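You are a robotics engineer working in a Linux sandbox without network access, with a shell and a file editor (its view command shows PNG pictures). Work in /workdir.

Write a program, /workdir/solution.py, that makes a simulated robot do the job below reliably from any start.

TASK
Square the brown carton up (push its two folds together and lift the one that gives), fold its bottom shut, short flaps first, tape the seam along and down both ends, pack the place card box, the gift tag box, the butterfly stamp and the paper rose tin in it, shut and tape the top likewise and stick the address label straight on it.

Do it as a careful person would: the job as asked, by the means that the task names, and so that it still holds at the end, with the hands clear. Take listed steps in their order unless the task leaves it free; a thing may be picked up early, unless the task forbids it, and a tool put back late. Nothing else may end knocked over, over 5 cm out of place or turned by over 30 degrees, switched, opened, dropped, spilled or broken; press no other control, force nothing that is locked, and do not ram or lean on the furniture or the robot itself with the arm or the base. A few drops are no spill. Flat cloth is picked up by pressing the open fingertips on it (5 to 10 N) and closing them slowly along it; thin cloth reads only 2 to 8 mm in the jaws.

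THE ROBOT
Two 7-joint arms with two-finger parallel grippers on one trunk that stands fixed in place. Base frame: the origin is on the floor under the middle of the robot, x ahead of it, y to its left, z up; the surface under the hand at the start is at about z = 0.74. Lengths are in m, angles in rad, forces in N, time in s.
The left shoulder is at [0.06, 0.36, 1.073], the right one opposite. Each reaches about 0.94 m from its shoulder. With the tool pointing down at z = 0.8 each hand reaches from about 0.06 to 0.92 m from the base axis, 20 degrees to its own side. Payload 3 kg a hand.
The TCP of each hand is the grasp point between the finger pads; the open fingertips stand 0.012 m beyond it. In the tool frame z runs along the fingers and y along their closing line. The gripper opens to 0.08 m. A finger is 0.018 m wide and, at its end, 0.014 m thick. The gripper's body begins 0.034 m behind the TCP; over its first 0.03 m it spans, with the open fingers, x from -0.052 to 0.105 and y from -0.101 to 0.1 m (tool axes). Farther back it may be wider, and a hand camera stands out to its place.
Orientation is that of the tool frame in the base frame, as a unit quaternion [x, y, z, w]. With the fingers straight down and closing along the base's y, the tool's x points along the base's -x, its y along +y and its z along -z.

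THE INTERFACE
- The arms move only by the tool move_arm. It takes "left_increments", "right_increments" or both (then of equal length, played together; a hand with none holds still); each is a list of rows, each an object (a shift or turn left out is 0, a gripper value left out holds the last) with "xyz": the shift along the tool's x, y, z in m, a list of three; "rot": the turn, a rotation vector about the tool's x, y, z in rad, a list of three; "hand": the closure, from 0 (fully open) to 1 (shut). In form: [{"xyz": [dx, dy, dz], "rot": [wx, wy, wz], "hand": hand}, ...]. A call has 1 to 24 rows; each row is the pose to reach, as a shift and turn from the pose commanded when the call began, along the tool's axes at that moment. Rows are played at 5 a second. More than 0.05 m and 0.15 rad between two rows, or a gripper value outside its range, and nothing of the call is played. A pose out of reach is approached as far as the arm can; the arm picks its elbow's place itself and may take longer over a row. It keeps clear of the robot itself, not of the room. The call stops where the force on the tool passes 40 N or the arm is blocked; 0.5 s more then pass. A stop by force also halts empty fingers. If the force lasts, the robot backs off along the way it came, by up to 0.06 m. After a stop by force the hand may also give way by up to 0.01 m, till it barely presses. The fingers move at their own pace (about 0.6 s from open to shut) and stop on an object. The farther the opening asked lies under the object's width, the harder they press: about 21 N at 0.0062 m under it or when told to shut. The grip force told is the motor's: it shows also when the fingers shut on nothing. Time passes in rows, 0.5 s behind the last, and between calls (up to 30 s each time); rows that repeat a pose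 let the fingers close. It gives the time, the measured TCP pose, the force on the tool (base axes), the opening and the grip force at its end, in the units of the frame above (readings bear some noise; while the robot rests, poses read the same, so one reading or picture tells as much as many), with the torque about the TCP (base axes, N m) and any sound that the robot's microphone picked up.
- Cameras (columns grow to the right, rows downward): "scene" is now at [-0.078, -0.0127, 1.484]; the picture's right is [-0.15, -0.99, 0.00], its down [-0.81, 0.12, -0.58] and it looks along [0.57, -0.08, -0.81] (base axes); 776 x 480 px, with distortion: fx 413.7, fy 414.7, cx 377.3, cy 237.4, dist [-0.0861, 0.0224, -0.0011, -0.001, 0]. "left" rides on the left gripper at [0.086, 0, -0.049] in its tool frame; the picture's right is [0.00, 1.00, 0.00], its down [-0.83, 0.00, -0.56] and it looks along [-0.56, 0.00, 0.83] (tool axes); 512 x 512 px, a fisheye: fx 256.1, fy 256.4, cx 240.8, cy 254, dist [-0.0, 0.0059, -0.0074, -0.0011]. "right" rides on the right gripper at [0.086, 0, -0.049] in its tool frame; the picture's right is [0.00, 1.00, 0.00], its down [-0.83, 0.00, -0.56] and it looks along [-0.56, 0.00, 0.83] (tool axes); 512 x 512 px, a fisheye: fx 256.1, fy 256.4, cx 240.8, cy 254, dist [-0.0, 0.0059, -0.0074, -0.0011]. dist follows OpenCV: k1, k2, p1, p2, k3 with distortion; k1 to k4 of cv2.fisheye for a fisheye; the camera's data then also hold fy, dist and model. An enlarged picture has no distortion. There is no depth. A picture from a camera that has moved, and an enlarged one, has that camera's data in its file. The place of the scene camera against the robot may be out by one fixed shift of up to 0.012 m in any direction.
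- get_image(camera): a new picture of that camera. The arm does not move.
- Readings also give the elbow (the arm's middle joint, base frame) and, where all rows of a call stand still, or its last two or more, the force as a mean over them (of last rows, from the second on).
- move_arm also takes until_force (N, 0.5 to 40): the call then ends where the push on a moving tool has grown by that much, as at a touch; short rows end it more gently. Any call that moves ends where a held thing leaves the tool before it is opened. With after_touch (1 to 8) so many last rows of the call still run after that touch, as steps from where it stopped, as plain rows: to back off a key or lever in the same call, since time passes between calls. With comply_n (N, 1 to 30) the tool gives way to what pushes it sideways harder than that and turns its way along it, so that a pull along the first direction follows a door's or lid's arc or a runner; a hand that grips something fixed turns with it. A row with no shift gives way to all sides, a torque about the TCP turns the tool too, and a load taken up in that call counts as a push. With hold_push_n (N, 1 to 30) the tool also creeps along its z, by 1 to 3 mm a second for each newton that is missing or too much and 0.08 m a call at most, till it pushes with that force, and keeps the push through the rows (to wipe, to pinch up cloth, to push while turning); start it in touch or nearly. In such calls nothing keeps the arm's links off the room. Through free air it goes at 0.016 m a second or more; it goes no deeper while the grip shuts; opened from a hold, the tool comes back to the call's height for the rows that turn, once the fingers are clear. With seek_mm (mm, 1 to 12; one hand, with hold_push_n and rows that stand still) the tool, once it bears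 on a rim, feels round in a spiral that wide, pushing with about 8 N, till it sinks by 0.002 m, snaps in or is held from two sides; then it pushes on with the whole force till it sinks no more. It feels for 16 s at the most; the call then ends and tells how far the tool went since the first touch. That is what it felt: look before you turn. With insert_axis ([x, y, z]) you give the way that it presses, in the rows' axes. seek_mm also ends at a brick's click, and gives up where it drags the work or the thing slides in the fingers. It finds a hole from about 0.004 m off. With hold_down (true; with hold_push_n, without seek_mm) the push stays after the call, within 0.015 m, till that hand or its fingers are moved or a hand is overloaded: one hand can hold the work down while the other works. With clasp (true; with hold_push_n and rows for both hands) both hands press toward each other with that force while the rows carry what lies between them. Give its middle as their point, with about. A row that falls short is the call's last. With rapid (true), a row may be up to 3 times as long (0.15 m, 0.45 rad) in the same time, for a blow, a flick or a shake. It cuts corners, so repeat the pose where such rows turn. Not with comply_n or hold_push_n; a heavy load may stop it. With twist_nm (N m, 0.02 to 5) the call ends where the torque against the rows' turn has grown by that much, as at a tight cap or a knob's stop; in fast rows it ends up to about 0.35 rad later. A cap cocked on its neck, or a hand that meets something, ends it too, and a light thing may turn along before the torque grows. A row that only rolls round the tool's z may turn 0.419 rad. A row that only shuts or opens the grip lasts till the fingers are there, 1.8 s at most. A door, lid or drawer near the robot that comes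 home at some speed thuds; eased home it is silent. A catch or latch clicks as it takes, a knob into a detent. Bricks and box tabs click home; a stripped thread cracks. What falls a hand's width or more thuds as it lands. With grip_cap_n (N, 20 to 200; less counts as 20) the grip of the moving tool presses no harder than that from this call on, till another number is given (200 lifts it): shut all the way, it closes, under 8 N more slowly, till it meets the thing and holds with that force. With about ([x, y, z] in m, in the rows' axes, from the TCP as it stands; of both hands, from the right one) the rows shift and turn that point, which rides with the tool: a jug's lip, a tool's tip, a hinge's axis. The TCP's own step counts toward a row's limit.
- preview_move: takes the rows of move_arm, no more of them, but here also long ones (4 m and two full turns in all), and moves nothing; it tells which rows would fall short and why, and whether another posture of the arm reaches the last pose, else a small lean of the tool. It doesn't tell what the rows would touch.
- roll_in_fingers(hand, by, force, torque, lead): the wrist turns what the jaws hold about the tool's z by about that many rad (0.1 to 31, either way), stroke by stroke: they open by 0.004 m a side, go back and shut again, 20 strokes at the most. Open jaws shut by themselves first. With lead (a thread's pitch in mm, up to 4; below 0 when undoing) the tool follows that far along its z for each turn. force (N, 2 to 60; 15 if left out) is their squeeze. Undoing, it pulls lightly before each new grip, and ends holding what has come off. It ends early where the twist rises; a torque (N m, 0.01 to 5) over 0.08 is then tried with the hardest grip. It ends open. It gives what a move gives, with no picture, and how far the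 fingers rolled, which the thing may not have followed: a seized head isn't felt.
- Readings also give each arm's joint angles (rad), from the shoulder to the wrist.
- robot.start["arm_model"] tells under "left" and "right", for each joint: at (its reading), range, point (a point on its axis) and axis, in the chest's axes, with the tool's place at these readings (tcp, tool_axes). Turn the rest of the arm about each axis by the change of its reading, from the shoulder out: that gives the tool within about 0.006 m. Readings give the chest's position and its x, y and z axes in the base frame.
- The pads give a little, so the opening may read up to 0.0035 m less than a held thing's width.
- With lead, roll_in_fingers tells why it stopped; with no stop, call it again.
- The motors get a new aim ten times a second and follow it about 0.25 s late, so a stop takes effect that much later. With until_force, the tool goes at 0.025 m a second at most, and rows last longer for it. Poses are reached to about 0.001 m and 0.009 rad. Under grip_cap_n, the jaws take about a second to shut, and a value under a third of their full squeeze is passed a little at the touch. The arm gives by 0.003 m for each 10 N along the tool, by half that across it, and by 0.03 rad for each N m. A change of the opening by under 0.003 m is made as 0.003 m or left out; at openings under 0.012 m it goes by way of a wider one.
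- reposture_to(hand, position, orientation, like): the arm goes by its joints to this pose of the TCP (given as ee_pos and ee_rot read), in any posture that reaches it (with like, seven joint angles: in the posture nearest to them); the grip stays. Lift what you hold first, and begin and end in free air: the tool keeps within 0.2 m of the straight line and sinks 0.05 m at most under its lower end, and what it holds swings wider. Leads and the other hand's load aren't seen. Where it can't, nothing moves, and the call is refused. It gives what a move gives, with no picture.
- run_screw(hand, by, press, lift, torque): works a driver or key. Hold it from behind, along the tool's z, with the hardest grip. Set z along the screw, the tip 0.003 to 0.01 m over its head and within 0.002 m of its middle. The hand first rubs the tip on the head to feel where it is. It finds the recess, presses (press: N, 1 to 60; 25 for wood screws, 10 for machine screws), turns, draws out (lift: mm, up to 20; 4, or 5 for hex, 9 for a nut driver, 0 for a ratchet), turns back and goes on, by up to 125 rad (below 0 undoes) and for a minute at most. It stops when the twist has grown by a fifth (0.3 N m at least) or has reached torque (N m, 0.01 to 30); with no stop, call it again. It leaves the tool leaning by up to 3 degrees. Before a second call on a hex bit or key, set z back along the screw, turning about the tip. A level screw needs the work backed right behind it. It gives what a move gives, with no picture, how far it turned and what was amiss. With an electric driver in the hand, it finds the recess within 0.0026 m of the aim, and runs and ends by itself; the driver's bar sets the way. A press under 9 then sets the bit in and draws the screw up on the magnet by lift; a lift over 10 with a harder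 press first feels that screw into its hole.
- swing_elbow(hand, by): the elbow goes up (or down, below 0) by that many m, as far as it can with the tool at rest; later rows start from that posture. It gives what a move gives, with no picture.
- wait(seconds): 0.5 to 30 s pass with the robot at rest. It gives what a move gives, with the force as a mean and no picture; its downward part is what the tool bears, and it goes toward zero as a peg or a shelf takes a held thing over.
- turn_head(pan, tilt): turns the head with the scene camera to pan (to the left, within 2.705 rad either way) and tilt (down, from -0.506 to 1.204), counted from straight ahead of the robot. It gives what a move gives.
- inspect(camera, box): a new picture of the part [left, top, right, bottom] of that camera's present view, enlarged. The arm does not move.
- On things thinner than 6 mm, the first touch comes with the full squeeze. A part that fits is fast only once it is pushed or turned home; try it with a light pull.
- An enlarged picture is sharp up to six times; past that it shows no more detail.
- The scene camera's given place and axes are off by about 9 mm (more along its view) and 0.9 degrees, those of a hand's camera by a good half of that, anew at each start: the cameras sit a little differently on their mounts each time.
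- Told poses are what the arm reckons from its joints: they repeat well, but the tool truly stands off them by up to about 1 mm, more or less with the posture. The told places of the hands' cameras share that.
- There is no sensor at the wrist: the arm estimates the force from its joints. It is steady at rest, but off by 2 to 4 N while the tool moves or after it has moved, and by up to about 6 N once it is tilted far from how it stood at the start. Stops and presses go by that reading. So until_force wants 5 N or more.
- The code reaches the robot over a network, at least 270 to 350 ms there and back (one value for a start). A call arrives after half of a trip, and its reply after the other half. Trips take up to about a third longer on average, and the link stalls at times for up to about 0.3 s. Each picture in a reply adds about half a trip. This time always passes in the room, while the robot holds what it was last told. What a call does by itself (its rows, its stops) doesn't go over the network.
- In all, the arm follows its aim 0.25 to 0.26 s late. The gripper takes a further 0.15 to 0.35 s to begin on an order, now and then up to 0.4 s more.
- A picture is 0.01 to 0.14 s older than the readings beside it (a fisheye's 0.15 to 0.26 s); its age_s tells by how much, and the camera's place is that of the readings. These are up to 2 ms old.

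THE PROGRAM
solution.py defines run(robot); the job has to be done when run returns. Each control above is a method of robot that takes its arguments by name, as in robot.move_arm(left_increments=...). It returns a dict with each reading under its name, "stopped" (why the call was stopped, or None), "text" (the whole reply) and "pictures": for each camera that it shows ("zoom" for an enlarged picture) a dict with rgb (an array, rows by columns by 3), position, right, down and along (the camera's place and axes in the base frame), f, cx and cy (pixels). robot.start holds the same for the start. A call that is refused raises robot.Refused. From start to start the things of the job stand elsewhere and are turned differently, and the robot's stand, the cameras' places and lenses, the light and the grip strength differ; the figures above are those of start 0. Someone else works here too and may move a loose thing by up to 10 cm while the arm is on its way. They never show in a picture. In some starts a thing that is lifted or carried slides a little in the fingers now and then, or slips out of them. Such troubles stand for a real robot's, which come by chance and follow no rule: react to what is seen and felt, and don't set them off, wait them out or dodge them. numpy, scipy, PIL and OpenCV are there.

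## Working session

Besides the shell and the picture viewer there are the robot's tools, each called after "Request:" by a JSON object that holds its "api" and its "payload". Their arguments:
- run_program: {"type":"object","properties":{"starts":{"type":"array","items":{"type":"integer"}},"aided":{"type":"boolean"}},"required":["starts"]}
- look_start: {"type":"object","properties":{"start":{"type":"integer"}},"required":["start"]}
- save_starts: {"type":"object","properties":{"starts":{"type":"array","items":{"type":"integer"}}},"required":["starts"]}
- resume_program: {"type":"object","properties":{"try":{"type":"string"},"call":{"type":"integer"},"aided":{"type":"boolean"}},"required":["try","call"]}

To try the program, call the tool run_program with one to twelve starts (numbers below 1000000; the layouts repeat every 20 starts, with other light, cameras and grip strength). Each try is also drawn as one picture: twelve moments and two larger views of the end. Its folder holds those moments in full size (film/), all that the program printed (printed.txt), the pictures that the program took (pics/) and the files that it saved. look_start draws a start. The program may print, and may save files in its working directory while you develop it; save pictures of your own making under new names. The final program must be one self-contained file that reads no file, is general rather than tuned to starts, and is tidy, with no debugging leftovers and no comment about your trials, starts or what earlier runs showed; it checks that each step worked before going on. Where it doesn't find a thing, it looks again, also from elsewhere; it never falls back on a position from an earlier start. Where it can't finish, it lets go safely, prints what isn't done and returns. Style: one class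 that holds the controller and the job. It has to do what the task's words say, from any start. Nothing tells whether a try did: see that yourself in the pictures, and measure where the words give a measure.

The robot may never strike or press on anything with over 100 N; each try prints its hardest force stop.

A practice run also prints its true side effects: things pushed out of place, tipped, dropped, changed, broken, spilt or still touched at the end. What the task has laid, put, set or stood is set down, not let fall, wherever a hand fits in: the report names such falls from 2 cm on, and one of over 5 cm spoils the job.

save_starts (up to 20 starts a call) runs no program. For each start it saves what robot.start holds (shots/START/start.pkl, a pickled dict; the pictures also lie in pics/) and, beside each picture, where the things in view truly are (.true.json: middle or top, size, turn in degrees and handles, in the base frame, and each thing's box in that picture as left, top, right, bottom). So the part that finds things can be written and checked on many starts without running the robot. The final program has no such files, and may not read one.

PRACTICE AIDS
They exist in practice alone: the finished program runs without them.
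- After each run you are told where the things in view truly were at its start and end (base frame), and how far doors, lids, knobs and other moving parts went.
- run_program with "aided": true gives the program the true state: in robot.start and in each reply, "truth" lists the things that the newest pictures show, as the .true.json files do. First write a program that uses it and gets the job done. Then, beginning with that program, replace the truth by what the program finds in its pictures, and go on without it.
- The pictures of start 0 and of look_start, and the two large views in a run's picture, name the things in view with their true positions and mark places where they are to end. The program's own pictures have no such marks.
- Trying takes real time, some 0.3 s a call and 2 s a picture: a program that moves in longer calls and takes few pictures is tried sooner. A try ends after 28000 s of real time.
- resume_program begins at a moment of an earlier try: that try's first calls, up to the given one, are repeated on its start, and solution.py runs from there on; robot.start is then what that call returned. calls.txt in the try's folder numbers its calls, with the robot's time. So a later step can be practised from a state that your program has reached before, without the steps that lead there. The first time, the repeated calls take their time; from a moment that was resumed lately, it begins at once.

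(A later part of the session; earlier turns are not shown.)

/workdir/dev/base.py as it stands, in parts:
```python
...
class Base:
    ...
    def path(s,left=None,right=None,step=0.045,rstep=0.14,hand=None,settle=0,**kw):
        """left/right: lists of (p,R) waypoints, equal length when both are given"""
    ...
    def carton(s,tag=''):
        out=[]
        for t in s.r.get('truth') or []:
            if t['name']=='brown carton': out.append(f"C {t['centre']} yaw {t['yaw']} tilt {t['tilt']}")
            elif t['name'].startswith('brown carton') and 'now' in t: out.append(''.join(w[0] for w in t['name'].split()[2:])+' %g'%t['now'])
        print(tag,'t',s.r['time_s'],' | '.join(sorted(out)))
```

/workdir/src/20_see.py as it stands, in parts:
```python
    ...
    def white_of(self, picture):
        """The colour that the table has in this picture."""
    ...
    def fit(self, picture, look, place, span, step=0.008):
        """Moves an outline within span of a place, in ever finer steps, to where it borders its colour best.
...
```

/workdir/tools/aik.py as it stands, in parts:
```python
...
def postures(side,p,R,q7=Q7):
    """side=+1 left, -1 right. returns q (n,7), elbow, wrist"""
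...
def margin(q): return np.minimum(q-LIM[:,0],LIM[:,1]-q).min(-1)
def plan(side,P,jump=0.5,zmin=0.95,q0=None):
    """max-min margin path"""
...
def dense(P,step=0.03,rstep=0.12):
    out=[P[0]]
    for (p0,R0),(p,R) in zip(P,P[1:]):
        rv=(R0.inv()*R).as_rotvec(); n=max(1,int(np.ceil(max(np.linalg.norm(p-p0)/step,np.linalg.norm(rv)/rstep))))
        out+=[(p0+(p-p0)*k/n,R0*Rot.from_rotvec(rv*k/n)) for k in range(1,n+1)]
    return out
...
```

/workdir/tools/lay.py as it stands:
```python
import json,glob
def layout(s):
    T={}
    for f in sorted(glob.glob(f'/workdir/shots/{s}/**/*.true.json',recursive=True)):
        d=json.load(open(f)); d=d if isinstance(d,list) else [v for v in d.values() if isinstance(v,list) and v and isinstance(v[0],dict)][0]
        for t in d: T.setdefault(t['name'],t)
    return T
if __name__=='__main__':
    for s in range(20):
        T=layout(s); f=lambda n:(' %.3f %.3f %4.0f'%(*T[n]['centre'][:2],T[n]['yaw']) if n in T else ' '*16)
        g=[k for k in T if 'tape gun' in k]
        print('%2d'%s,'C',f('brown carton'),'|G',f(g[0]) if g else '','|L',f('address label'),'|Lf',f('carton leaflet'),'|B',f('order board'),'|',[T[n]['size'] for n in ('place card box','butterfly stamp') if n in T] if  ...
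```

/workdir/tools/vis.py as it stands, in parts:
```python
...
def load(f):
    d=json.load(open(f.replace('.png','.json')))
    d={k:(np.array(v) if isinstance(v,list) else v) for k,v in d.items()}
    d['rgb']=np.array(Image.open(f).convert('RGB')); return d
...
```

View /tmp/m.png

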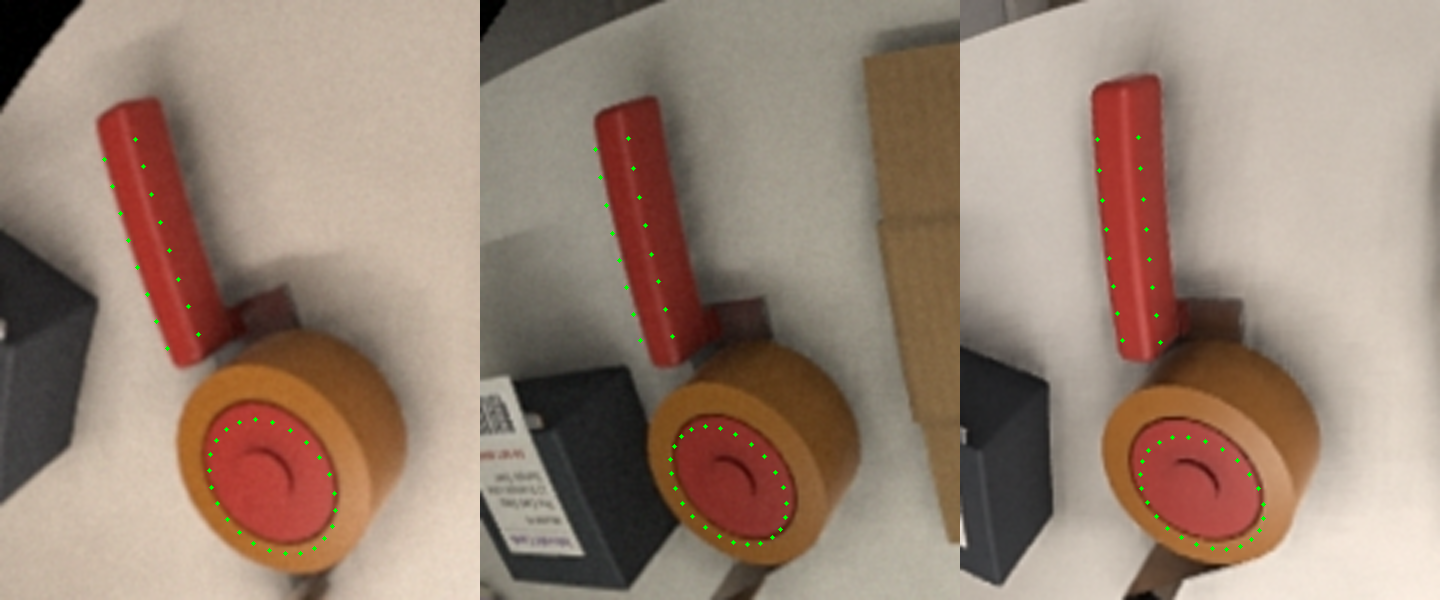

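```bash
cd /workdir
cat > src/00_head.py <<'E'
"""Squares up, tapes, packs and labels a carton with two arms.

Lengths are in m and angles in degrees (joint angles in rad). A hand's pose is (position, Rotation) and a step
is {hand: pose}. A thing's place is (x, y, z, yaw), with z the level that it stands on. The carton's own frame
has y along its seam, so that x points away from the robot at a yaw of 0.
"""
import cv2
import numpy as np
from scipy.ndimage import map_coordinates
from scipy.optimize import least_squares
from scipy.spatial.transform import Rotation

X, Y, Z = np.eye(3)
SIDE = {'left': 1, 'right': -1}
TABLE = 0.74
END, FLANK = 0.113, 0.078  # half the carton's length and width
FLAP = 0.076
TIP, TIP_EDGE = np.array([0, 0, 0.0123]), np.array([0.0088, 0, 0.0123])  # in the tool frame


def unit(v):
    return np.asarray(v, float) / np.linalg.norm(v)


def turn(axis, angle):
    return Rotation.from_rotvec(unit(axis) * np.radians(angle))


def heading(yaw):
    return turn(Z, yaw).apply(X)


def wrap(angle, period=360):
    return (angle + period / 2) % period - period / 2


def frame(z, x):
    """The tool frame with its fingers along z and its camera toward x."""
    z = unit(z)
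    x = unit(x - z * (x @ z))
    return Rotation.from_matrix(np.c_[x, np.cross(z, x), z])


DOWN = frame(-Z, -X)


def bring(part, point, attitude):
    """The pose that brings a part of the tool to a point."""
    return np.asarray(point, float) - attitude.apply(part), attitude


def spot(place, points):
    """Points of a thing's frame in the base frame."""
    return place[:3] + turn(Z, place[3]).apply(points)


def placed(place, step):
    """A step of a thing's frame in the base frame."""
    return {hand: (spot(place, point), turn(Z, place[3]) * attitude) for hand, (point, attitude) in step.items()}


def shifted(step, shift):
    return {hand: (point + shift, attitude) for hand, (point, attitude) in step.items()}


def edge(start, end, z, drop=0.0, count=8):
    """Outline rows (point, outward normal, height of the face below) of an edge with the thing on its left."""
    (x0, y0), (x1, y1) = start, end
    normal = unit([y1 - y0, x0 - x1, 0])
    return np.array([[x0 + (x1 - x0) * t, y0 + (y1 - y0) * t, z, *normal, drop]
                     for t in (np.arange(count) + 1) / (count + 1)])


def block(x0, x1, y0, y1, z, drop=0.0, count=8):
    corners = [(x0, y0), (x1, y0), (x1, y1), (x0, y1)]
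    return np.vstack([edge(corners[i - 1], corners[i], z, drop, count) for i in range(4)])


def disc(x, y, radius, z, drop=0.0, count=24):
    normals = [heading(360 * k / count) for k in range(count)]
    return np.array([[x + radius * n[0], y + radius * n[1], z, *n, drop] for n in normals])


def leaning(outline, angle):
    """An outline drawn on a sheet that rises along x at that angle."""
    rise = turn(Y, -angle)
    return np.c_[rise.apply(outline[:, :3]), rise.apply(outline[:, 3:6]), outline[:, 6]]


# What is looked for: its colour and its outline in its own frame.
LOOKS = {
    'flat carton': ('brown', np.vstack([
        edge((0.127, -0.26), (0.127, 0.11), 0.011, 0.011, 14), edge((-0.127, 0.11), (-0.127, -0.26), 0.011, 0.011, 14),
        edge((0.05, 0.111), (-0.05, 0.111), 0.008, 0.008, 10), edge((-0.05, -0.261), (0.05, -0.261), 0.012, 0.008, 10)])),
    'gun': ('red', np.vstack([
        disc(0.1268, 0.026, 0.036, 0.054), edge((-0.055, -0.011), (0.07, -0.011), 0.04, 0.022),
        edge((0.07, 0.011), (-0.055, 0.011), 0.04, 0.022)])),
    'label': ('light', np.vstack([
        edge((-0.025, -0.038), (0.057, -0.038), 0.075), edge((0.057, -0.038), (0.057, 0.038), 0.075),
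        edge((0.057, 0.038), (-0.025, 0.038), 0.075)])),
    'feeder': ('dark', block(-0.039, 0.079, -0.06, 0.06, 0.075, 0.075)),
    'board': ('dark', block(-0.095, 0.095, -0.13, 0.13, 0.006, 0.006)),
    'table edge': ('light', edge((0, 0.4), (0, -0.4), 0, count=40)),
    'leaflet': ('brown', leaning(np.vstack([
        disc(0.049, 0.104, 0.04, 0, count=12), block(0.006, 0.079, -0.146, -0.049, 0, count=3)]
        + [disc(0.138, y, 0.036, 0, count=10) for y in (0.15, 0.05, -0.05)]), 67)),
    'place card box': ('purple', block(-0.05, 0.05, -0.0275, 0.0275, 0.032, 0.032)),
    'gift tag box': ('green', block(-0.0425, 0.0425, -0.025, 0.025, 0.028, 0.028)),
    'butterfly stamp': ('brown', block(-0.025, 0.025, -0.025, 0.025, 0.026, 0.022)),
    'paper rose tin': ('pink', disc(0, 0, 0.026, 0.032, 0.032)),
    'finger pads': ('dark', np.vstack([
        edge((0.0063, 0.041), (0.0063, 0.051), 0.0123, count=5), edge((-0.0055, 0.04), (0.0063, 0.04), 0.0123, count=5),
        edge((0.0063, -0.051), (0.0063, -0.041), 0.0123, count=5), edge((0.0063, -0.04), (-0.0055, -0.04), 0.0123, count=5)])),
}
# Hue (degrees from red toward yellow) and the saturation from which a pixel counts fully.
HUES = {'brown': (31, 0.35), 'red': (0, 0.45), 'purple': (-94, 0.13), 'green': (90, 0.16), 'pink': (-24, 0.25)}

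# What is packed, in order: its length, width and height.
GOODS = {'place card box': (0.1, 0.055, 0.032), 'gift tag box': (0.085, 0.05, 0.028),
         'butterfly stamp': (0.05, 0.05, 0.026), 'paper rose tin': (0.052, 0.052, 0.032)}

# The room that things take, as blocks (x from, x to, y from, y to, height) in their own frames.
BULK = {
    'gun': [(-0.063, 0.08, -0.012, 0.012, 0.044), (0.075, 0.179, 0.004, 0.048, 0.058),
            (0.09, 0.164, -0.012, 0.064, 0.058), (0.105, 0.149, -0.026, 0.078, 0.058), (0.16, 0.247, -0.044, 0.0, 0.056)],
    'feeder': [(-0.057, 0.079, -0.06, 0.06, 0.077)],
    'board': [(-0.095, 0.095, -0.13, 0.13, 0.006)],
    'leaflet': [(0.014 * k, 0.2, -0.21, 0.21, 0.033 * (k + 1)) for k in range(8)],
    **{name: [(-a / 2, a / 2, -b / 2, b / 2, c)] for name, (a, b, c) in GOODS.items()},
}
# The hand and the wrist as balls (x, y, z, radius) in the tool frame.
HAND = np.array([(0, y, 0, 0.012) for y in (-0.025, 0.025)]
                + [(0, y, z, 0.026) for y in (-0.08, -0.04, 0, 0.04, 0.08) for z in (-0.057, -0.084)]
                + [(-0.036, 0, -0.055, 0.018), (0.09, 0, -0.065, 0.023)]
                + [(0, 0, -z, 0.045) for z in (0.13, 0.17, 0.21, 0.25)])

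E
cat > src/30_poses.py <<'E'
    # ------------------------------------------------------------------ steps, in the frame of the thing worked on

    @staticmethod
    def inward(hand, point, tilt, roll=0):
        """The fingertips' edge at a point, the fingers tilted from straight down toward the other hand."""
        side = SIDE[hand]
        return bring(TIP_EDGE, point, turn(Y, roll) * turn(X, -side * tilt) * frame(-Z, -side * Y))

    def on_flat(self, height):
        """Both hands on top of the flat carton."""
        return {'left': self.inward('left', (0, 0.09, height - 0.003), 0),
                'right': self.inward('right', (0, -0.225, height), 0)}

    def at_folds(self, angle, squeeze, right_tilt=8, left_angle=0, left_tilt=8, shift=0):
        """The fingertips in the two folds, the right one raised by an angle round the crease between them."""
        crease = np.array([0, shift - 0.11, 0.003])
        return {'left': self.inward('left', crease + turn(X, left_angle).apply(Y) * (0.22 - squeeze), left_tilt),
                'right': self.inward('right', crease - turn(X, -angle).apply(Y) * (0.15 - squeeze), right_tilt)}

    def raising(self):
        return [self.at_folds(*row) for row in (
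            (2.1, -0.008), (2.1, 0.01), (6, 0.01), (12, 0.007), (20, 0.004), (30, 0.002),
            (40, 0.0015, 20, 3, 30, -0.01), (52, 0.0015, 19, 6, 48, -0.025), (65, 0.0015, 12, 8, 58, -0.04),
            (78, 0.0015, 6, 9, 63, -0.05), (92, 0.0015, 0, 9, 65, -0.05))]

    def clasp(self, hold, angle, gap, lift=0.0):
        """Both hands at the end walls of a carton that has rolled by an angle and is lifted off the table."""
        (x0, x1, z0, z1), (x, z), roll = hold
        spin = turn(Y, angle)
        height = lift - spin.apply([(a, 0, b) for a in (x0, x1) for b in (z0, z1)])[:, 2].min()
        point = spin.apply((x, 0, z)) + height * Z
        return {hand: self.inward(hand, point + side * (END + gap) * Y, 83, roll + angle) for hand, side in SIDE.items()}

    @staticmethod
    def at_short_flaps(hinge, angle, radius, tilt, face=1):
        """The inner finger of each open hand on the outer (1) or inner (-1) face of a short flap."""
        step = {}
        for hand, side in SIDE.items():
            attitude = turn(X, -side * tilt) * DOWN
            along, normal = turn(X, side * angle).apply([Z, side * face * Y])
            rim = min((TIP - side * y * Y for y in (0.04, 0.054)), key=lambda part: attitude.apply(part) @ normal)
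            middle = TIP - side * 0.047 * Y
            lead = 0.003 + attitude.apply(middle - rim) @ normal
            step[hand] = bring(middle, (0, side * 0.11, hinge) + radius * along + lead * normal, attitude)
        return step

    @staticmethod
    def at_long_flaps(hinge, angle, radius, tilt=30, face=1):
        """The left hand on the far long flap and the right hand on the near one."""
        step = {}
        for hand, side in SIDE.items():
            along, normal = turn(Y, -side * angle).apply([Z, side * face * X])
            lead = 0.003 + 0.0088 * abs(np.cos(np.radians(angle + tilt)))
            step[hand] = bring(TIP, (side * 0.076, 0, hinge + 0.004) + radius * along + lead * normal,
                               turn(Y, side * tilt) * DOWN)
        return step

    @staticmethod
    def at_corners(diagonal, height, gap):
        """Two opposite corners of the carton, each between the half-open fingers of a hand."""
        step = {}
        for hand, side in SIDE.items():
            corner, out = side * np.array([diagonal * FLANK, END, 0]), side * unit((diagonal, 1, 0))
            step[hand] = bring(TIP, corner + (gap - 0.0162) * out + height * Z, frame(-Z, -out if side > 0 else out))
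        return step

    @staticmethod
    def on_seam(top):
        return {'left': bring(0 * TIP, (0, 0.07, top), turn(X, -25) * frame(-Z, Y))}

    @staticmethod
    def at_gun(tilt, point=(0.06, 0, 0.029)):
        """The right hand on the gun's handle, its camera toward the nose."""
        return {'right': (np.array(point, float), turn(Y, -tilt) * frame(-Z, X))}

    def with_roller(self, along, height, lean):
        """The right hand with the gun's roller over the seam, at a distance right of the middle."""
        gun = turn(X, lean) * Rotation.from_matrix(np.c_[-Z, Y, X])
        point, attitude = self.at_gun(*GUN_HELD)['right']
        return {'right': ((0, -along, height) + gun.apply(point - self.roller), gun * attitude)}

E
cat > tools/lay2.py <<'E'
"""full layouts (truth where known, else scene vision shifted by the mean error) -> tools/layouts.pkl"""
import sys,pickle; sys.path.insert(0,'/workdir/tools')
from lay import layout
exec(open('/workdir/src/00_head.py').read()+'class J:\n'+open('/workdir/src/20_see.py').read())
np.set_printoptions(precision=3,suppress=True,linewidth=200)
j=J()
def tru(T,n):
    m={'flat carton':'brown carton','gun':'red parcel tape gun','label':'address label','feeder':'address label','board':'order board','leaflet':'carton leaflet'}.get(n,n)
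    if m not in T: return None
    t=T[m]; c=np.array(t['centre']); y=t['yaw']
    if n=='gun': c=np.array(t['handles'][0])
    if n in('flat carton','label','feeder','leaflet') or 'box' in n: y+=90
    if n=='leaflet': c=c-heading(y)*0.0965
    return np.r_[c[:2],TABLE+0.006*(n in GOODS),wrap(y)]
if __name__=='__main__':
  A={}
  for s in range(20):
    p=pickle.load(open(f'/workdir/shots/{s}/start.pkl','rb'))['pictures']['scene']; p['white']=j.white_of(p); T=layout(s); R={}
    R['flat carton']=c=j.fit(p,LOOKS['flat carton'],[0.5,0.1,TABLE,0],[0.25,0.3,0,45],0.02)[0]
    R['gun']=j.fit(p,LOOKS['gun'],[c[0]-0.05,c[1]-0.38,TABLE,0],[0.2,0.2,0,35],0.012)[0]
    R['feeder']=j.fit(p,LOOKS['feeder'],[c[0],c[1]-0.56,TABLE,0],[0.2,0.22,0,45],0.014)[0]
    R['board']=j.fit(p,LOOKS['board'],[c[0]+0.07,c[1]+0.33,TABLE,0],[0.2,0.2,0,90],0.018)[0]
    R['leaflet']=j.fit(p,LOOKS['leaflet'],[c[0]+0.22,c[1]-0.05,TABLE,0],[0.15,0.2,0,25],0.015)[0]
    for n in GOODS: R[n]=j.fit(p,LOOKS[n],[*R['board'][:2],TABLE+0.006,0],[0.2,0.2,0,{'b':45,'pa':0}.get(n[0] if n[0]=='b' else n[:2],90)],0.007)[0]
    R['table edge']=j.fit(p,LOOKS['table edge'],[c[0]-0.17,c[1]-0.07,TABLE,0],[0.15,0,0,15],0.012)[0]
    K=[n for n in R if tru(T,n) is not None and n not in('leaflet','feeder')] or ['feeder']; L={}
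    for n in R:
        t=tru(T,n); w=np.array([1/(np.linalg.norm(R[k][:2]-R[n][:2])+0.05)**2 for k in K])
        L[n]=t if t is not None else R[n]+np.r_[w@np.array([(tru(T,k)-R[k])[:2] for k in K])/w.sum(),0,0]
    A[s]=L; print(s,*[n[:2]+' %.3f %.3f %.0f'%(*L[n][:2],L[n][3]) for n in('flat carton','gun','feeder','board','leaflet','table edge')],'' if tru(T,'leaflet') is None else (R['leaflet']-L['leaflet'])[[0,1,3]])
  pickle.dump(A,open('/workdir/tools/layouts.pkl','wb'))
E
python3 tools/lay2.py
```

```text
0 fl 0.365 0.015 2 gu 0.311 -0.338 3 fe 0.439 -0.511 -18 bo 0.527 0.306 -8 le 0.618 -0.142 1 ta 0.228 -0.055 -0 [-0.     0.011 -0.236]
1 fl 0.480 0.110 7 gu 0.382 -0.238 0 fe 0.504 -0.389 -40 bo 0.500 0.456 32 le 0.703 0.024 -13 ta 0.280 0.041 1 [ 0.022 -0.001  1.255]
2 fl 0.574 0.091 16 gu 0.478 -0.306 -2 fe 0.543 -0.468 1 bo 0.582 0.386 -24 le 0.735 -0.066 -10 ta 0.381 0.021 0 
3 fl 0.606 0.066 4 gu 0.564 -0.354 0 fe 0.580 -0.530 36 bo 0.723 0.382 67 le 0.810 -0.023 8 ta 0.425 -0.005 -1 
4 fl 0.508 0.092 19 gu 0.490 -0.310 5 fe 0.627 -0.475 31 bo 0.632 0.428 29 le 0.577 -0.181 -11 ta 0.381 0.023 1 
5 fl 0.494 0.221 -7 gu 0.415 -0.207 10 fe 0.433 -0.347 -38 bo 0.488 0.499 -170 le 0.698 0.147 4 ta 0.278 0.155 -1 
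6 fl 0.590 0.061 2 gu 0.529 -0.350 -1 fe 0.587 -0.505 -34 bo 0.672 0.353 -14 le 0.841 -0.016 2 ta 0.428 -0.008 0 
7 fl 0.510 0.070 0 gu 0.436 -0.307 0 fe 0.544 -0.435 0 bo 0.575 0.426 101 le 0.733 -0.020 0 ta 0.327 -0.001 -0 [ 0.01  -0.003 -0.417]
8 fl 0.581 0.084 -30 gu 0.479 -0.304 8 fe 0.521 -0.468 7 bo 0.593 0.420 -17 le 0.808 0.042 0 ta 0.374 0.014 0 
9 fl 0.539 0.087 -9 gu 0.438 -0.288 3 fe 0.521 -0.459 22 bo 0.536 0.383 173 le 0.700 0.121 -9 ta 0.331 0.026 -0 [-0.02  -0.007  2.745]
10 fl 0.439 0.207 11 gu 0.315 -0.102 -12 fe 0.406 -0.306 8 bo 0.563 0.547 -140 le 0.609 0.154 1 ta 0.234 0.140 -0 [ 0.     0.011 -1.834]
11 fl 0.634 0.079 0 gu 0.531 -0.321 -7 fe 0.632 -0.492 -22 bo 0.658 0.368 123 le 0.840 0.004 -3 ta 0.429 0.009 -0 
12 fl 0.485 0.246 8 gu 0.388 -0.165 10 fe 0.476 -0.317 -15 bo 0.604 0.558 -81 le 0.680 0.086 -5 ta 0.276 0.176 0 [0.014 0.001 0.274]
13 fl 0.416 0.106 10 gu 0.348 -0.218 -6 fe 0.459 -0.399 -25 bo 0.433 0.448 122 le 0.652 0.017 -8 ta 0.232 0.035 -0 [-0.015  0.008  1.259]
14 fl 0.415 0.064 24 gu 0.398 -0.296 7 fe 0.499 -0.448 8 bo 0.484 0.366 81 le 0.671 0.064 -5 ta 0.281 -0.003 1 
15 fl 0.490 0.012 13 gu 0.466 -0.357 -3 fe 0.538 -0.516 9 bo 0.605 0.348 94 le 0.664 -0.050 3 ta 0.329 -0.056 0 [-0.005 -0.016  0.544]
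16 fl 0.510 0.170 0 gu 0.436 -0.207 0 fe 0.544 -0.335 0 bo 0.675 0.491 -44 le 0.736 0.085 -1 ta 0.332 0.098 1 
17 fl 0.531 0.082 -15 gu 0.433 -0.328 2 fe 0.572 -0.517 15 bo 0.570 0.333 -81 le 0.722 -0.019 -1 ta 0.330 0.011 -0 
18 fl 0.452 0.010 11 gu 0.395 -0.350 6 fe 0.501 -0.527 20 bo 0.456 0.318 148 le 0.671 0.040 -4 ta 0.281 -0.058 1 [-0.014 -0.006  2.263]
19 fl 0.356 0.149 5 gu 0.320 -0.246 1 fe 0.468 -0.418 -4 bo 0.495 0.444 100 le 0.636 0.065 7 ta 0.236 0.080 1 
```

```bash
cd /workdir; python3 - <<'E'
s=open('src/00_head.py').read()
s=s.replace("""# The room that things take""","""# How the carton is clasped for each quarter turn: its extent (x from, x to, z from, z to) about the middle of its
# walls, the point (x, z) on the end walls that is held, and the roll of the hands at the start.
STAND_UP = ((-0.127, 0.127, -0.078, 0.078), (-0.018, 0.045), -45)
LAY_DOWN = ((-0.078, 0.078, -0.127, 0.053), (-0.045, 0.018), -45)
SET_UPRIGHT = ((-0.127, 0.053, -0.078, 0.078), (-0.052, 0.046), -90)
# The tilt at which the lifted gun comes to rest in the fingers, and the grasp point then, in the gun's frame.
GUN_HELD = (34.2, (0.0604, 0, 0.0378))
ROLLER = np.array([0.2357, -0.0314, 0.029])

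# The room that things take""")
open('src/00_head.py','w').write(s)
E
cat > src/25_room.py <<'E'
    # ------------------------------------------------------------------ finding room

    @staticmethod
    def swept(steps):
        """The balls that the hands fill in these steps."""
        return np.vstack([np.c_[point + attitude.apply(HAND[:, :3]), HAND[:, 3]]
                          for step in steps for point, attitude in step.values()])

    def room(self, balls, places, names):
        """How far balls of a thing's frame stay from the named things (0.03 at most), for each of its places."""
        least = np.full(len(places), 0.03)
        for name in names:
            there = self.places[name]
            origins = (places[:, 0] - there[0] + 1j * (places[:, 1] - there[1])) * np.exp(-1j * np.radians(there[3]))
            spins = np.exp(1j * np.radians(places[:, 3] - there[3]))
            for x0, x1, y0, y1, height in BULK[name]:
                over = np.maximum(TABLE + balls[:, 2] - there[2] - height, 0)
                low = over - balls[:, 3] < 0.03
                if low.any():
                    points = origins[:, None] + spins[:, None] * (balls[low, 0] + 1j * balls[low, 1])
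                    beside = np.abs(points - np.clip(points.real, x0, x1) - 1j * np.clip(points.imag, y0, y1))
                    least = np.minimum(least, (np.hypot(beside, over[low]) - balls[low, 3]).min(1))
        return least

    @staticmethod
    def around(place, *offsets):
        """All places that lie off a place by one of the offsets each in x, y and yaw."""
        x, y, yaw = offsets
        return place + np.stack(np.meshgrid(x, y, 0, yaw), -1).reshape(-1, 4)

E
cat > tools/p5.py <<'E'
import sys,pickle,time; sys.path.insert(0,'/workdir/tools')
import aik
exec(open('/workdir/src/00_head.py').read()+'class J:\n'+''.join(open('/workdir/src/'+f).read() for f in('20_see.py','25_room.py','30_poses.py')))
np.set_printoptions(precision=3,suppress=True,linewidth=200)
j=J(); j.roller=ROLLER; A=pickle.load(open('/workdir/tools/layouts.pkl','rb')); A[4]['leaflet']=np.array([0.74,0.0,TABLE,0])
def ik(steps,place,hands=('left','right')):
    out=[]
    for h in hands:
        P=[placed(np.array(place),s)[h] for s in steps if h in s]
        if P: out.append(aik.plan(SIDE[h],aik.dense(P,0.05,0.2),zmin=0.9)[0])
    return out
def rollsteps(hold): return [j.clasp(hold,a,0,0.012 if 0<a<90 else 0) for a in range(0,91,15)]
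def stroke(top): return [j.with_roller(*r) for r in((-0.01,top+0.005,30),(0.113,top+0.005,50),(0.125,top,80),(0.12,top-0.055,80))]
def cage(dg,a0,a1,top): return [placed(np.array([0,0,0,a]),j.at_corners(dg,top-0.025,0)) for a in np.linspace(a0,a1,6)]
if __name__=='__main__':
  for name,steps,yaws in (('square',j.raising(),(-30,-15,0,15,30)),('standup',rollsteps(STAND_UP),(-25,-15,0,15,30)),('upright',rollsteps(SET_UPRIGHT),(-25,-15,0,15,30)),('stroke .18',stroke(0.18),(-35,-25,-15,-5,5)),('stroke .105',stroke(0.105),(-35,-25,-15,-5,5)),('cage',cage(1,0,100,0.105),(-25,-15,0)),('cage2',cage(-1,-80,0,0.105),(-25,-15,0))):
    print(name,yaws)
    for x in (0.42,0.47,0.53,0.62):
        print('  x',x,' | '.join('y%.2f '%y+' '.join('%5.2f'%min(ik(steps,[x,y,TABLE,w])) for w in yaws) for y in(-0.03,0.08,0.2)))
E
time python3 tools/p5.py
```

```text
square (-30, -15, 0, 15, 30)
  x 0.42 y-0.03 -0.50  0.09  0.32  0.52  0.10 | y0.08  0.11  0.21  0.40  0.40  0.33 | y0.20  0.37  0.43  0.41  0.32  0.39
  x 0.47 y-0.03  0.06  0.24  0.46  0.60  0.21 | y0.08  0.22  0.34  0.54  0.51  0.29 | y0.20  0.46  0.53  0.33  0.44  0.37
  x 0.53 y-0.03  0.23  0.42  0.66  0.57  0.30 | y0.08  0.36  0.45  0.57  0.66  0.59 | y0.20  0.58  0.63  0.27  0.51  0.52
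  x 0.62 y-0.03  0.49  0.54  0.75  0.51  0.21 | y0.08  0.59  0.30  0.54  0.81  0.54 | y0.20  0.68  0.48  0.27  0.51  0.56
standup (-25, -15, 0, 15, 30)
  x 0.42 y-0.03  0.24  0.20  0.36  0.35  0.24 | y0.08  0.32  0.42  0.37  0.15  0.11 | y0.20  0.08  0.35  0.52  0.26  0.01
  x 0.47 y-0.03  0.34  0.33  0.51  0.45  0.35 | y0.08  0.41  0.52  0.52  0.29  0.26 | y0.20  0.15  0.45  0.64  0.37  0.14
  x 0.53 y-0.03  0.46  0.49  0.69  0.58  0.46 | y0.08  0.50  0.64  0.70  0.46  0.40 | y0.20  0.23  0.58  0.78  0.53  0.30
  x 0.62 y-0.03  0.36  0.51  0.66  0.54 -1.00 | y0.08  0.42  0.57  0.66  0.48 -1.00 | y0.20  0.36  0.59  0.60  0.36 -1.00
upright (-25, -15, 0, 15, 30)
  x 0.42 y-0.03  0.18  0.18  0.28  0.29  0.18 | y0.08  0.27  0.35  0.29  0.09  0.11 | y0.20  0.10  0.30  0.45  0.18 -0.50
  x 0.47 y-0.03  0.27  0.29  0.42  0.38  0.29 | y0.08  0.37  0.45  0.42  0.22  0.21 | y0.20  0.14  0.38  0.56  0.29  0.07
  x 0.53 y-0.03  0.40  0.43  0.59  0.51  0.41 | y0.08  0.44  0.57  0.60  0.38  0.33 | y0.20  0.19  0.49  0.71  0.43  0.22
  x 0.62 y-0.03  0.45  0.67  0.84  0.68  0.25 | y0.08  0.47  0.68  0.86  0.64 -1.00 | y0.20  0.32  0.62  0.78  0.50 -1.00
stroke .18 (-35, -25, -15, -5, 5)
  x 0.42 y-0.03  0.09  0.33  0.33  0.30  0.27 | y0.08  0.01  0.23  0.33  0.32  0.30 | y0.20  0.07  0.25  0.33  0.33  0.30
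  x 0.47 y-0.03  0.22  0.33  0.32  0.30  0.26 | y0.08  0.13  0.33  0.33  0.30  0.28 | y0.20  0.18  0.31  0.33  0.32  0.30
  x 0.53 y-0.03  0.33  0.33  0.30  0.27  0.24 | y0.08  0.30  0.33  0.32  0.30  0.27 | y0.20  0.28  0.31  0.32  0.30 -1.00
  x 0.62 y-0.03  0.33  0.31  0.30  0.24 -1.00 | y0.08  0.32  0.33  0.30 -1.00 -1.00 | y0.20  0.29  0.31 -1.00 -1.00 -1.00
stroke .105 (-35, -25, -15, -5, 5)
  x 0.42 y-0.03  0.13  0.27  0.25  0.23  0.19 | y0.08  0.08  0.28  0.27  0.24  0.21 | y0.20  0.13  0.24  0.25  0.24  0.23
  x 0.47 y-0.03  0.26  0.27  0.24  0.21  0.18 | y0.08  0.20  0.27  0.25  0.24  0.20 | y0.20  0.19  0.24  0.24  0.24  0.21
  x 0.53 y-0.03  0.27  0.25  0.24  0.19  0.13 | y0.08  0.25  0.26  0.24  0.21  0.17 | y0.20  0.20  0.24  0.24  0.23 -1.00
  x 0.62 y-0.03  0.25  0.24  0.21  0.15 -1.00 | y0.08  0.24  0.24  0.22 -1.00 -1.00 | y0.20  0.21  0.23 -1.00 -1.00 -1.00
cage (-25, -15, 0)
  x 0.42 y-0.03  0.03 -0.50 -0.50 | y0.08  0.25  0.06 -0.50 | y0.20  0.10  0.07  0.03
  x 0.47 y-0.03 -0.00 -0.50 -0.50 | y0.08  0.30  0.09 -0.50 | y0.20  0.24  0.21  0.06
  x 0.53 y-0.03 -0.00 -0.50 -0.50 | y0.08  0.30  0.09 -0.50 | y0.20  0.41  0.38  0.09
  x 0.62 y-0.03 -0.50 -0.50 -0.50 | y0.08  0.27  0.06 -0.50 | y0.20  0.57 -1.00 -1.00
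cage2 (-25, -15, 0)
  x 0.42 y-0.03  0.27  0.09 -0.50 | y0.08  0.36  0.31  0.06 | y0.20  0.26  0.21  0.13
  x 0.47 y-0.03  0.24  0.06 -0.50 | y0.08  0.49  0.36  0.06 | y0.20  0.41  0.35  0.28
  x 0.53 y-0.03  0.24  0.06 -0.50 | y0.08  0.54  0.36  0.06 | y0.20  0.60  0.53  0.39
  x 0.62 y-0.03  0.24  0.03 -0.50 | y0.08  0.51  0.33  0.03 | y0.20  0.79  0.63  0.36
real	0m12.151s
user	0m12.107s
sys	0m0.224s
```

```bash
cd /workdir; cat > tools/p6.py <<'E'
from p5 import *
def cg(h,sg,dg,a0,a1):
    side=SIDE[h]; corner,out=side*np.array([dg*FLANK,END,0]),side*unit((dg,1,0))
    return [placed(np.array([0,0,0,a]),{h:bring(TIP,corner-0.016*out+0.08*Z,frame(-Z,sg*out))}) for a in np.linspace(a0,a1,6)]
for h in SIDE:
  for sg in(1,-1):
    for dg,a0,a1 in((1,0,100),(-1,-80,0),(1,0,90),(-1,-90,0),(1,0,80),(-1,-100,0)):
        print(h,'out' if sg>0 else 'in',dg,a0,a1,np.array([ik(cg(h,sg,dg,a0,a1),[x,y,TABLE,-15])[0] for x in(0.43,0.55) for y in(-0.03,0.08,0.2)]))
for h in SIDE:
  for p in([0.45,0.36*SIDE[h],1.1],):
    q,e,w=aik.postures(SIDE[h],np.array(p),DOWN); k=np.argsort(-aik.margin(q))[:40:4]; print(np.c_[q,e][k])
E
cd tools; python3 p6.py
```

```text
left out 1 0 100 [0.497 0.274 0.106 0.764 0.577 0.458]
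left out -1 -80 0 [0.537 0.359 0.249 0.836 0.693 0.605]
left out 1 0 90 [0.492 0.282 0.134 0.766 0.6   0.489]
left out -1 -90 0 [0.537 0.358 0.249 0.836 0.693 0.605]
left out 1 0 80 [0.506 0.304 0.18  0.79  0.629 0.537]
left out -1 -100 0 [0.537 0.359 0.249 0.836 0.693 0.605]
left in 1 0 100 [-0.5    0.06   0.097 -0.5    0.09   0.42 ]
left in -1 -80 0 [0.09  0.336 0.235 0.06  0.36  0.589]
left in 1 0 90 [ 0.03   0.274  0.126 -0.     0.3    0.47 ]
left in -1 -90 0 [0.09  0.336 0.235 0.06  0.36  0.589]
left in 1 0 80 [0.24  0.293 0.163 0.21  0.51  0.511]
left in -1 -100 0 [0.09  0.336 0.235 0.06  0.36  0.589]
right out 1 0 100 [0.367 0.611 0.895 0.654 0.861 0.762]
right out -1 -80 0 [0.364 0.605 0.899 0.658 0.858 0.998]
right out 1 0 90 [0.367 0.608 0.898 0.654 0.861 0.844]
right out -1 -90 0 [0.372 0.606 0.896 0.655 0.862 0.998]
right out 1 0 80 [0.367 0.609 0.894 0.655 0.861 0.915]
right out -1 -100 0 [0.368 0.609 0.9   0.658 0.86  0.998]
right in 1 0 100 [-0.5 -0.5 -0.5 -0.5 -0.5 -0.5]
right in -1 -80 0 [-0.5 -0.5 -0.5 -0.5 -0.5 -0.5]
right in 1 0 90 [-0.5 -0.5 -0.5 -0.5 -0.5 -0.5]
right in -1 -90 0 [-0.5 -0.5 -0.5 -0.5 -0.5 -0.5]
right in 1 0 80 [-0.5   0.03  0.09 -0.5  -0.5  -0.5 ]
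right in -1 -100 0 [-0.5 -0.5 -0.5 -0.5 -0.5 -0.5]
[[-1.838  1.102  2.165  2.428 -0.832  1.556  0.73   0.057  0.63   1.257]
 [ 1.863  1.07  -2.172  2.431  0.81   1.531 -0.71   0.052  0.096  1.266]
 [ 1.902  1.025 -2.185  2.437  0.776  1.494 -0.68   0.044  0.106  1.278]
 [ 1.941  0.981 -2.2    2.442  0.743  1.46  -0.65   0.037  0.116  1.289]
 [ 1.98   0.94  -2.218  2.447  0.709  1.428 -0.62   0.031  0.127  1.3  ]
 [ 2.02   0.901 -2.238  2.452  0.675  1.399 -0.59   0.025  0.137  1.309]
 [ 2.061  0.863 -2.26   2.457  0.642  1.372 -0.56   0.019  0.148  1.318]
 [-1.8    1.151  2.156  2.422 -0.865  1.597  0.76   0.066  0.639  1.243]
 [ 2.103  0.828 -2.285  2.462  0.608  1.346 -0.53   0.014  0.159  1.327]
 [ 0.936 -0.752 -0.789  2.472 -0.528  1.294  0.46   0.004  0.534  1.343]]
[[-1.838  1.102  2.165  2.428 -0.832  1.556  0.73   0.057 -0.63   1.257]
 [ 1.863  1.07  -2.172  2.431  0.81   1.531 -0.71   0.052 -0.096  1.266]
 [ 1.902  1.025 -2.185  2.437  0.776  1.494 -0.68   0.044 -0.106  1.278]
 [ 1.941  0.981 -2.2    2.442  0.743  1.46  -0.65   0.037 -0.116  1.289]
 [ 1.98   0.94  -2.218  2.447  0.709  1.428 -0.62   0.031 -0.127  1.3  ]
 [ 2.02   0.901 -2.238  2.452  0.675  1.399 -0.59   0.025 -0.137  1.309]
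 [ 2.061  0.863 -2.26   2.457  0.642  1.372 -0.56   0.019 -0.148  1.318]
 [-1.8    1.151  2.156  2.422 -0.865  1.597  0.76   0.066 -0.639  1.243]
 [ 2.103  0.828 -2.285  2.462  0.608  1.346 -0.53   0.014 -0.159  1.327]
 [ 0.936 -0.752 -0.789  2.472 -0.528  1.294  0.46   0.004 -0.534  1.343]]
```

```bash
cd /workdir; sed -i "s/frame(-Z, -out if side > 0 else out))/frame(-Z, out))/" src/30_poses.py; sed -i "s/    'leaflet': \[(0.014/    'table edge': [(-1, 0, -1, 1, 0)],\n    'leaflet': [(0.014/" src/00_head.py; cat > tools/p7.py <<'E'
from p5 import *
def ring(o,r=0.002): return np.c_[o[:,:3],np.full(len(o),r)]
ALL=['gun','feeder','board','leaflet',*GOODS]
flat=np.vstack([j.swept(j.raising()),j.swept([shifted(s,-0.05*Y) for s in rollsteps(STAND_UP)[:2]])])
flatfoot=ring(block(-0.127,0.127,-0.26,0.11,0.002,count=14))
def stationballs(sx):
  return {'circle':ring(disc(0,0,0.137,0.002,count=48)),'standup':j.swept(rollsteps(STAND_UP)[2:]),'laydown':j.swept(rollsteps(LAY_DOWN)),
  'upright':j.swept([shifted(s,sx*X*(1-k/6)) for k,s in enumerate(rollsteps(SET_UPRIGHT))]),'lying':ring(block(-0.127+sx,0.053+sx,-0.113,0.113,0.002)),
  'long':j.swept([j.at_long_flaps(0.101,a,0.05) for a in(-60,-30,0)]),'cage':j.swept(cage(1,0,100,0.105)+cage(-1,-80,0,0.105)),'seam':j.swept([j.on_seam(0.11)]),'stroke':j.swept(stroke(0.105))}
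if __name__=='__main__':
 for s,L in A.items():
    j.places=dict(L); t0=time.time(); c=L['flat carton']
    P=j.around(c,np.arange(-0.1,0.11,0.01),np.arange(-0.06,0.061,0.005),np.arange(-30,31,5)); P=P[(P[:,0]>0.41)&(np.abs(P[:,3]-2)<18)&(P[:,0]<0.6)]
    r=np.minimum(j.room(flat,P,ALL),j.room(flatfoot,P,ALL)+0.004); r=np.minimum(r,j.room(ring(block(-0.06,0.06,-0.26,0.11,0,count=3),0),P,['table edge']))
    k=np.argmax(np.minimum(r,0.012)-0.03*np.linalg.norm((P-c)*[1,1,1,0.003],axis=1)); out='%2d flat %s r %.0f'%(s,(P[k]-c)[[0,1,3]],r[k]*1e3)
    g=L['gun']; P=j.around(g,np.arange(-0.08,0.01,0.01),np.arange(0,0.08,0.005),[0]); gb=j.swept([j.at_gun(15),j.at_gun(*GUN_HELD)])
    r=j.room(gb,P,['feeder','leaflet']); k=np.argmax(np.minimum(r,0.01)-0.03*np.linalg.norm((P-g)*[1,1,1,0.003],axis=1)); out+=' gun %s r %.0f'%((P[k]-g)[[0,1]],r[k]*1e3); j.places['gun']=P[k]
    P=j.around(np.array([0,0,TABLE,-15]),np.arange(0.42,0.585,0.01),np.arange(-0.06,0.22,0.01),[0]); R={}
    for n,b in stationballs(0).items(): R[n]=j.room(b,P,[a for a in ALL if a!='gun' or n not in('stroke',)])
    R['edge']=j.room(ring(disc(0,0,0.12,0),0),P,['table edge']); r=np.min(list(R.values()),0); k=np.argmax(np.minimum(r,0.02)-0.01*np.linalg.norm(P[:,:2]-[0.51,0.05],axis=1))
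    print(out,'st',P[k][:2],{n:round(v[k]*1e3) for n,v in R.items() if v[k]<0.02},'%.0fs'%(time.time()-t0))
E
cd tools; python3 p7.py
```

```text
 0 flat [ 0.05  0.05 15.  ] r 2 gun [-0.  0.] r 22 st [0.42 0.04] {'circle': 9, 'laydown': 4, 'upright': 2} 0s
 1 flat [-0.05  0.05 -5.  ] r 14 gun [-0.  0.] r 22 st [0.42 0.16] {'circle': 15, 'upright': 14, 'stroke': 15} 0s
 2 flat [ -0.04  -0.   -15.  ] r 16 gun [-0.     0.015] r 11 st [0.52 0.05] {'upright': 12, 'stroke': 13, 'edge': 19} 0s
 3 flat [-0.01 -0.    0.  ] r 30 gun [0.    0.035] r 11 st [0.57 0.05] {} 0s
 4 flat [0.   0.02 0.  ] r 13 gun [-0.  0.] r 30 st [0.52 0.09] {'edge': 20} 0s
 5 flat [-0.04  -0.025 -5.   ] r 12 gun [-0.    0.04] r 13 st [0.43 0.13] {'standup': 8, 'laydown': 10, 'upright': 10, 'stroke': 10} 0s
 6 flat [-0. -0.  0.] r 17 gun [-0.03  0.03] r 13 st [0.57 0.02] {'laydown': 20, 'upright': 13} 0s
 7 flat [-0.01   0.025  0.   ] r 15 gun [-0.03  0.  ] r 10 st [0.56 0.09] {'upright': 14, 'long': 20, 'stroke': 17} 0s
 8 flat [-0.04   0.015 15.   ] r 13 gun [-0.    0.01] r 13 st [0.54 0.06] {'standup': 19, 'laydown': 18, 'upright': 18, 'stroke': 17} 0s
 9 flat [-0.07 -0.   -5.  ] r 13 gun [-0.  0.] r 14 st [0.47 0.03] {'standup': 13, 'laydown': 19, 'upright': 11, 'stroke': 9, 'edge': 19} 0s
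10 flat [ -0.     0.06 -20.  ] r 5 gun [-0.  0.] r 30 st [0.42 0.22] {'upright': 16, 'stroke': 15} 0s
11 flat [ -0.04   -0.025 -15.   ] r 14 gun [0. 0.] r 11 st [0.56 0.02] {'upright': 15, 'stroke': 11, 'edge': 11} 0s
12 flat [-0.    0.02  5.  ] r 15 gun [-0.    0.03] r 11 st [0.43 0.22] {'standup': 19, 'stroke': 17} 0s
13 flat [  0.01   0.06 -15.  ] r 6 gun [-0.  0.] r 26 st [0.49 0.13] {'upright': 15, 'long': 17} 0s
14 flat [ 0.04  0.05 -5.  ] r 7 gun [-0.01  0.01] r 10 st [0.42 0.04] {'standup': 11, 'laydown': 16, 'upright': 18, 'stroke': 10, 'edge': 20} 0s
15 flat [-0.01   0.015 -5.   ] r 13 gun [-0.     0.015] r 10 st [0.47 0.02] {'upright': 14, 'stroke': 14} 0s
16 flat [-0.01   0.025  0.   ] r 15 gun [-0.03  0.  ] r 10 st [0.47 0.21] {'laydown': 16, 'stroke': 16, 'edge': 19} 0s
17 flat [-0.06 -0.04  0.  ] r 13 gun [-0.  0.] r 30 st [ 0.47 -0.01] {'standup': 13, 'laydown': 17, 'upright': 15, 'stroke': 12} 0s
18 flat [ -0.04  -0.02 -25.  ] r 7 gun [-0.  0.] r 28 st [ 0.42 -0.05] {'standup': 9, 'laydown': 9, 'upright': 9, 'stroke': 9, 'edge': 19} 0s
19 flat [ 0.06   0.015 10.   ] r 13 gun [-0.  0.] r 30 st [0.42 0.1 ] {'laydown': 18, 'upright': 14, 'stroke': 14} 0s
```

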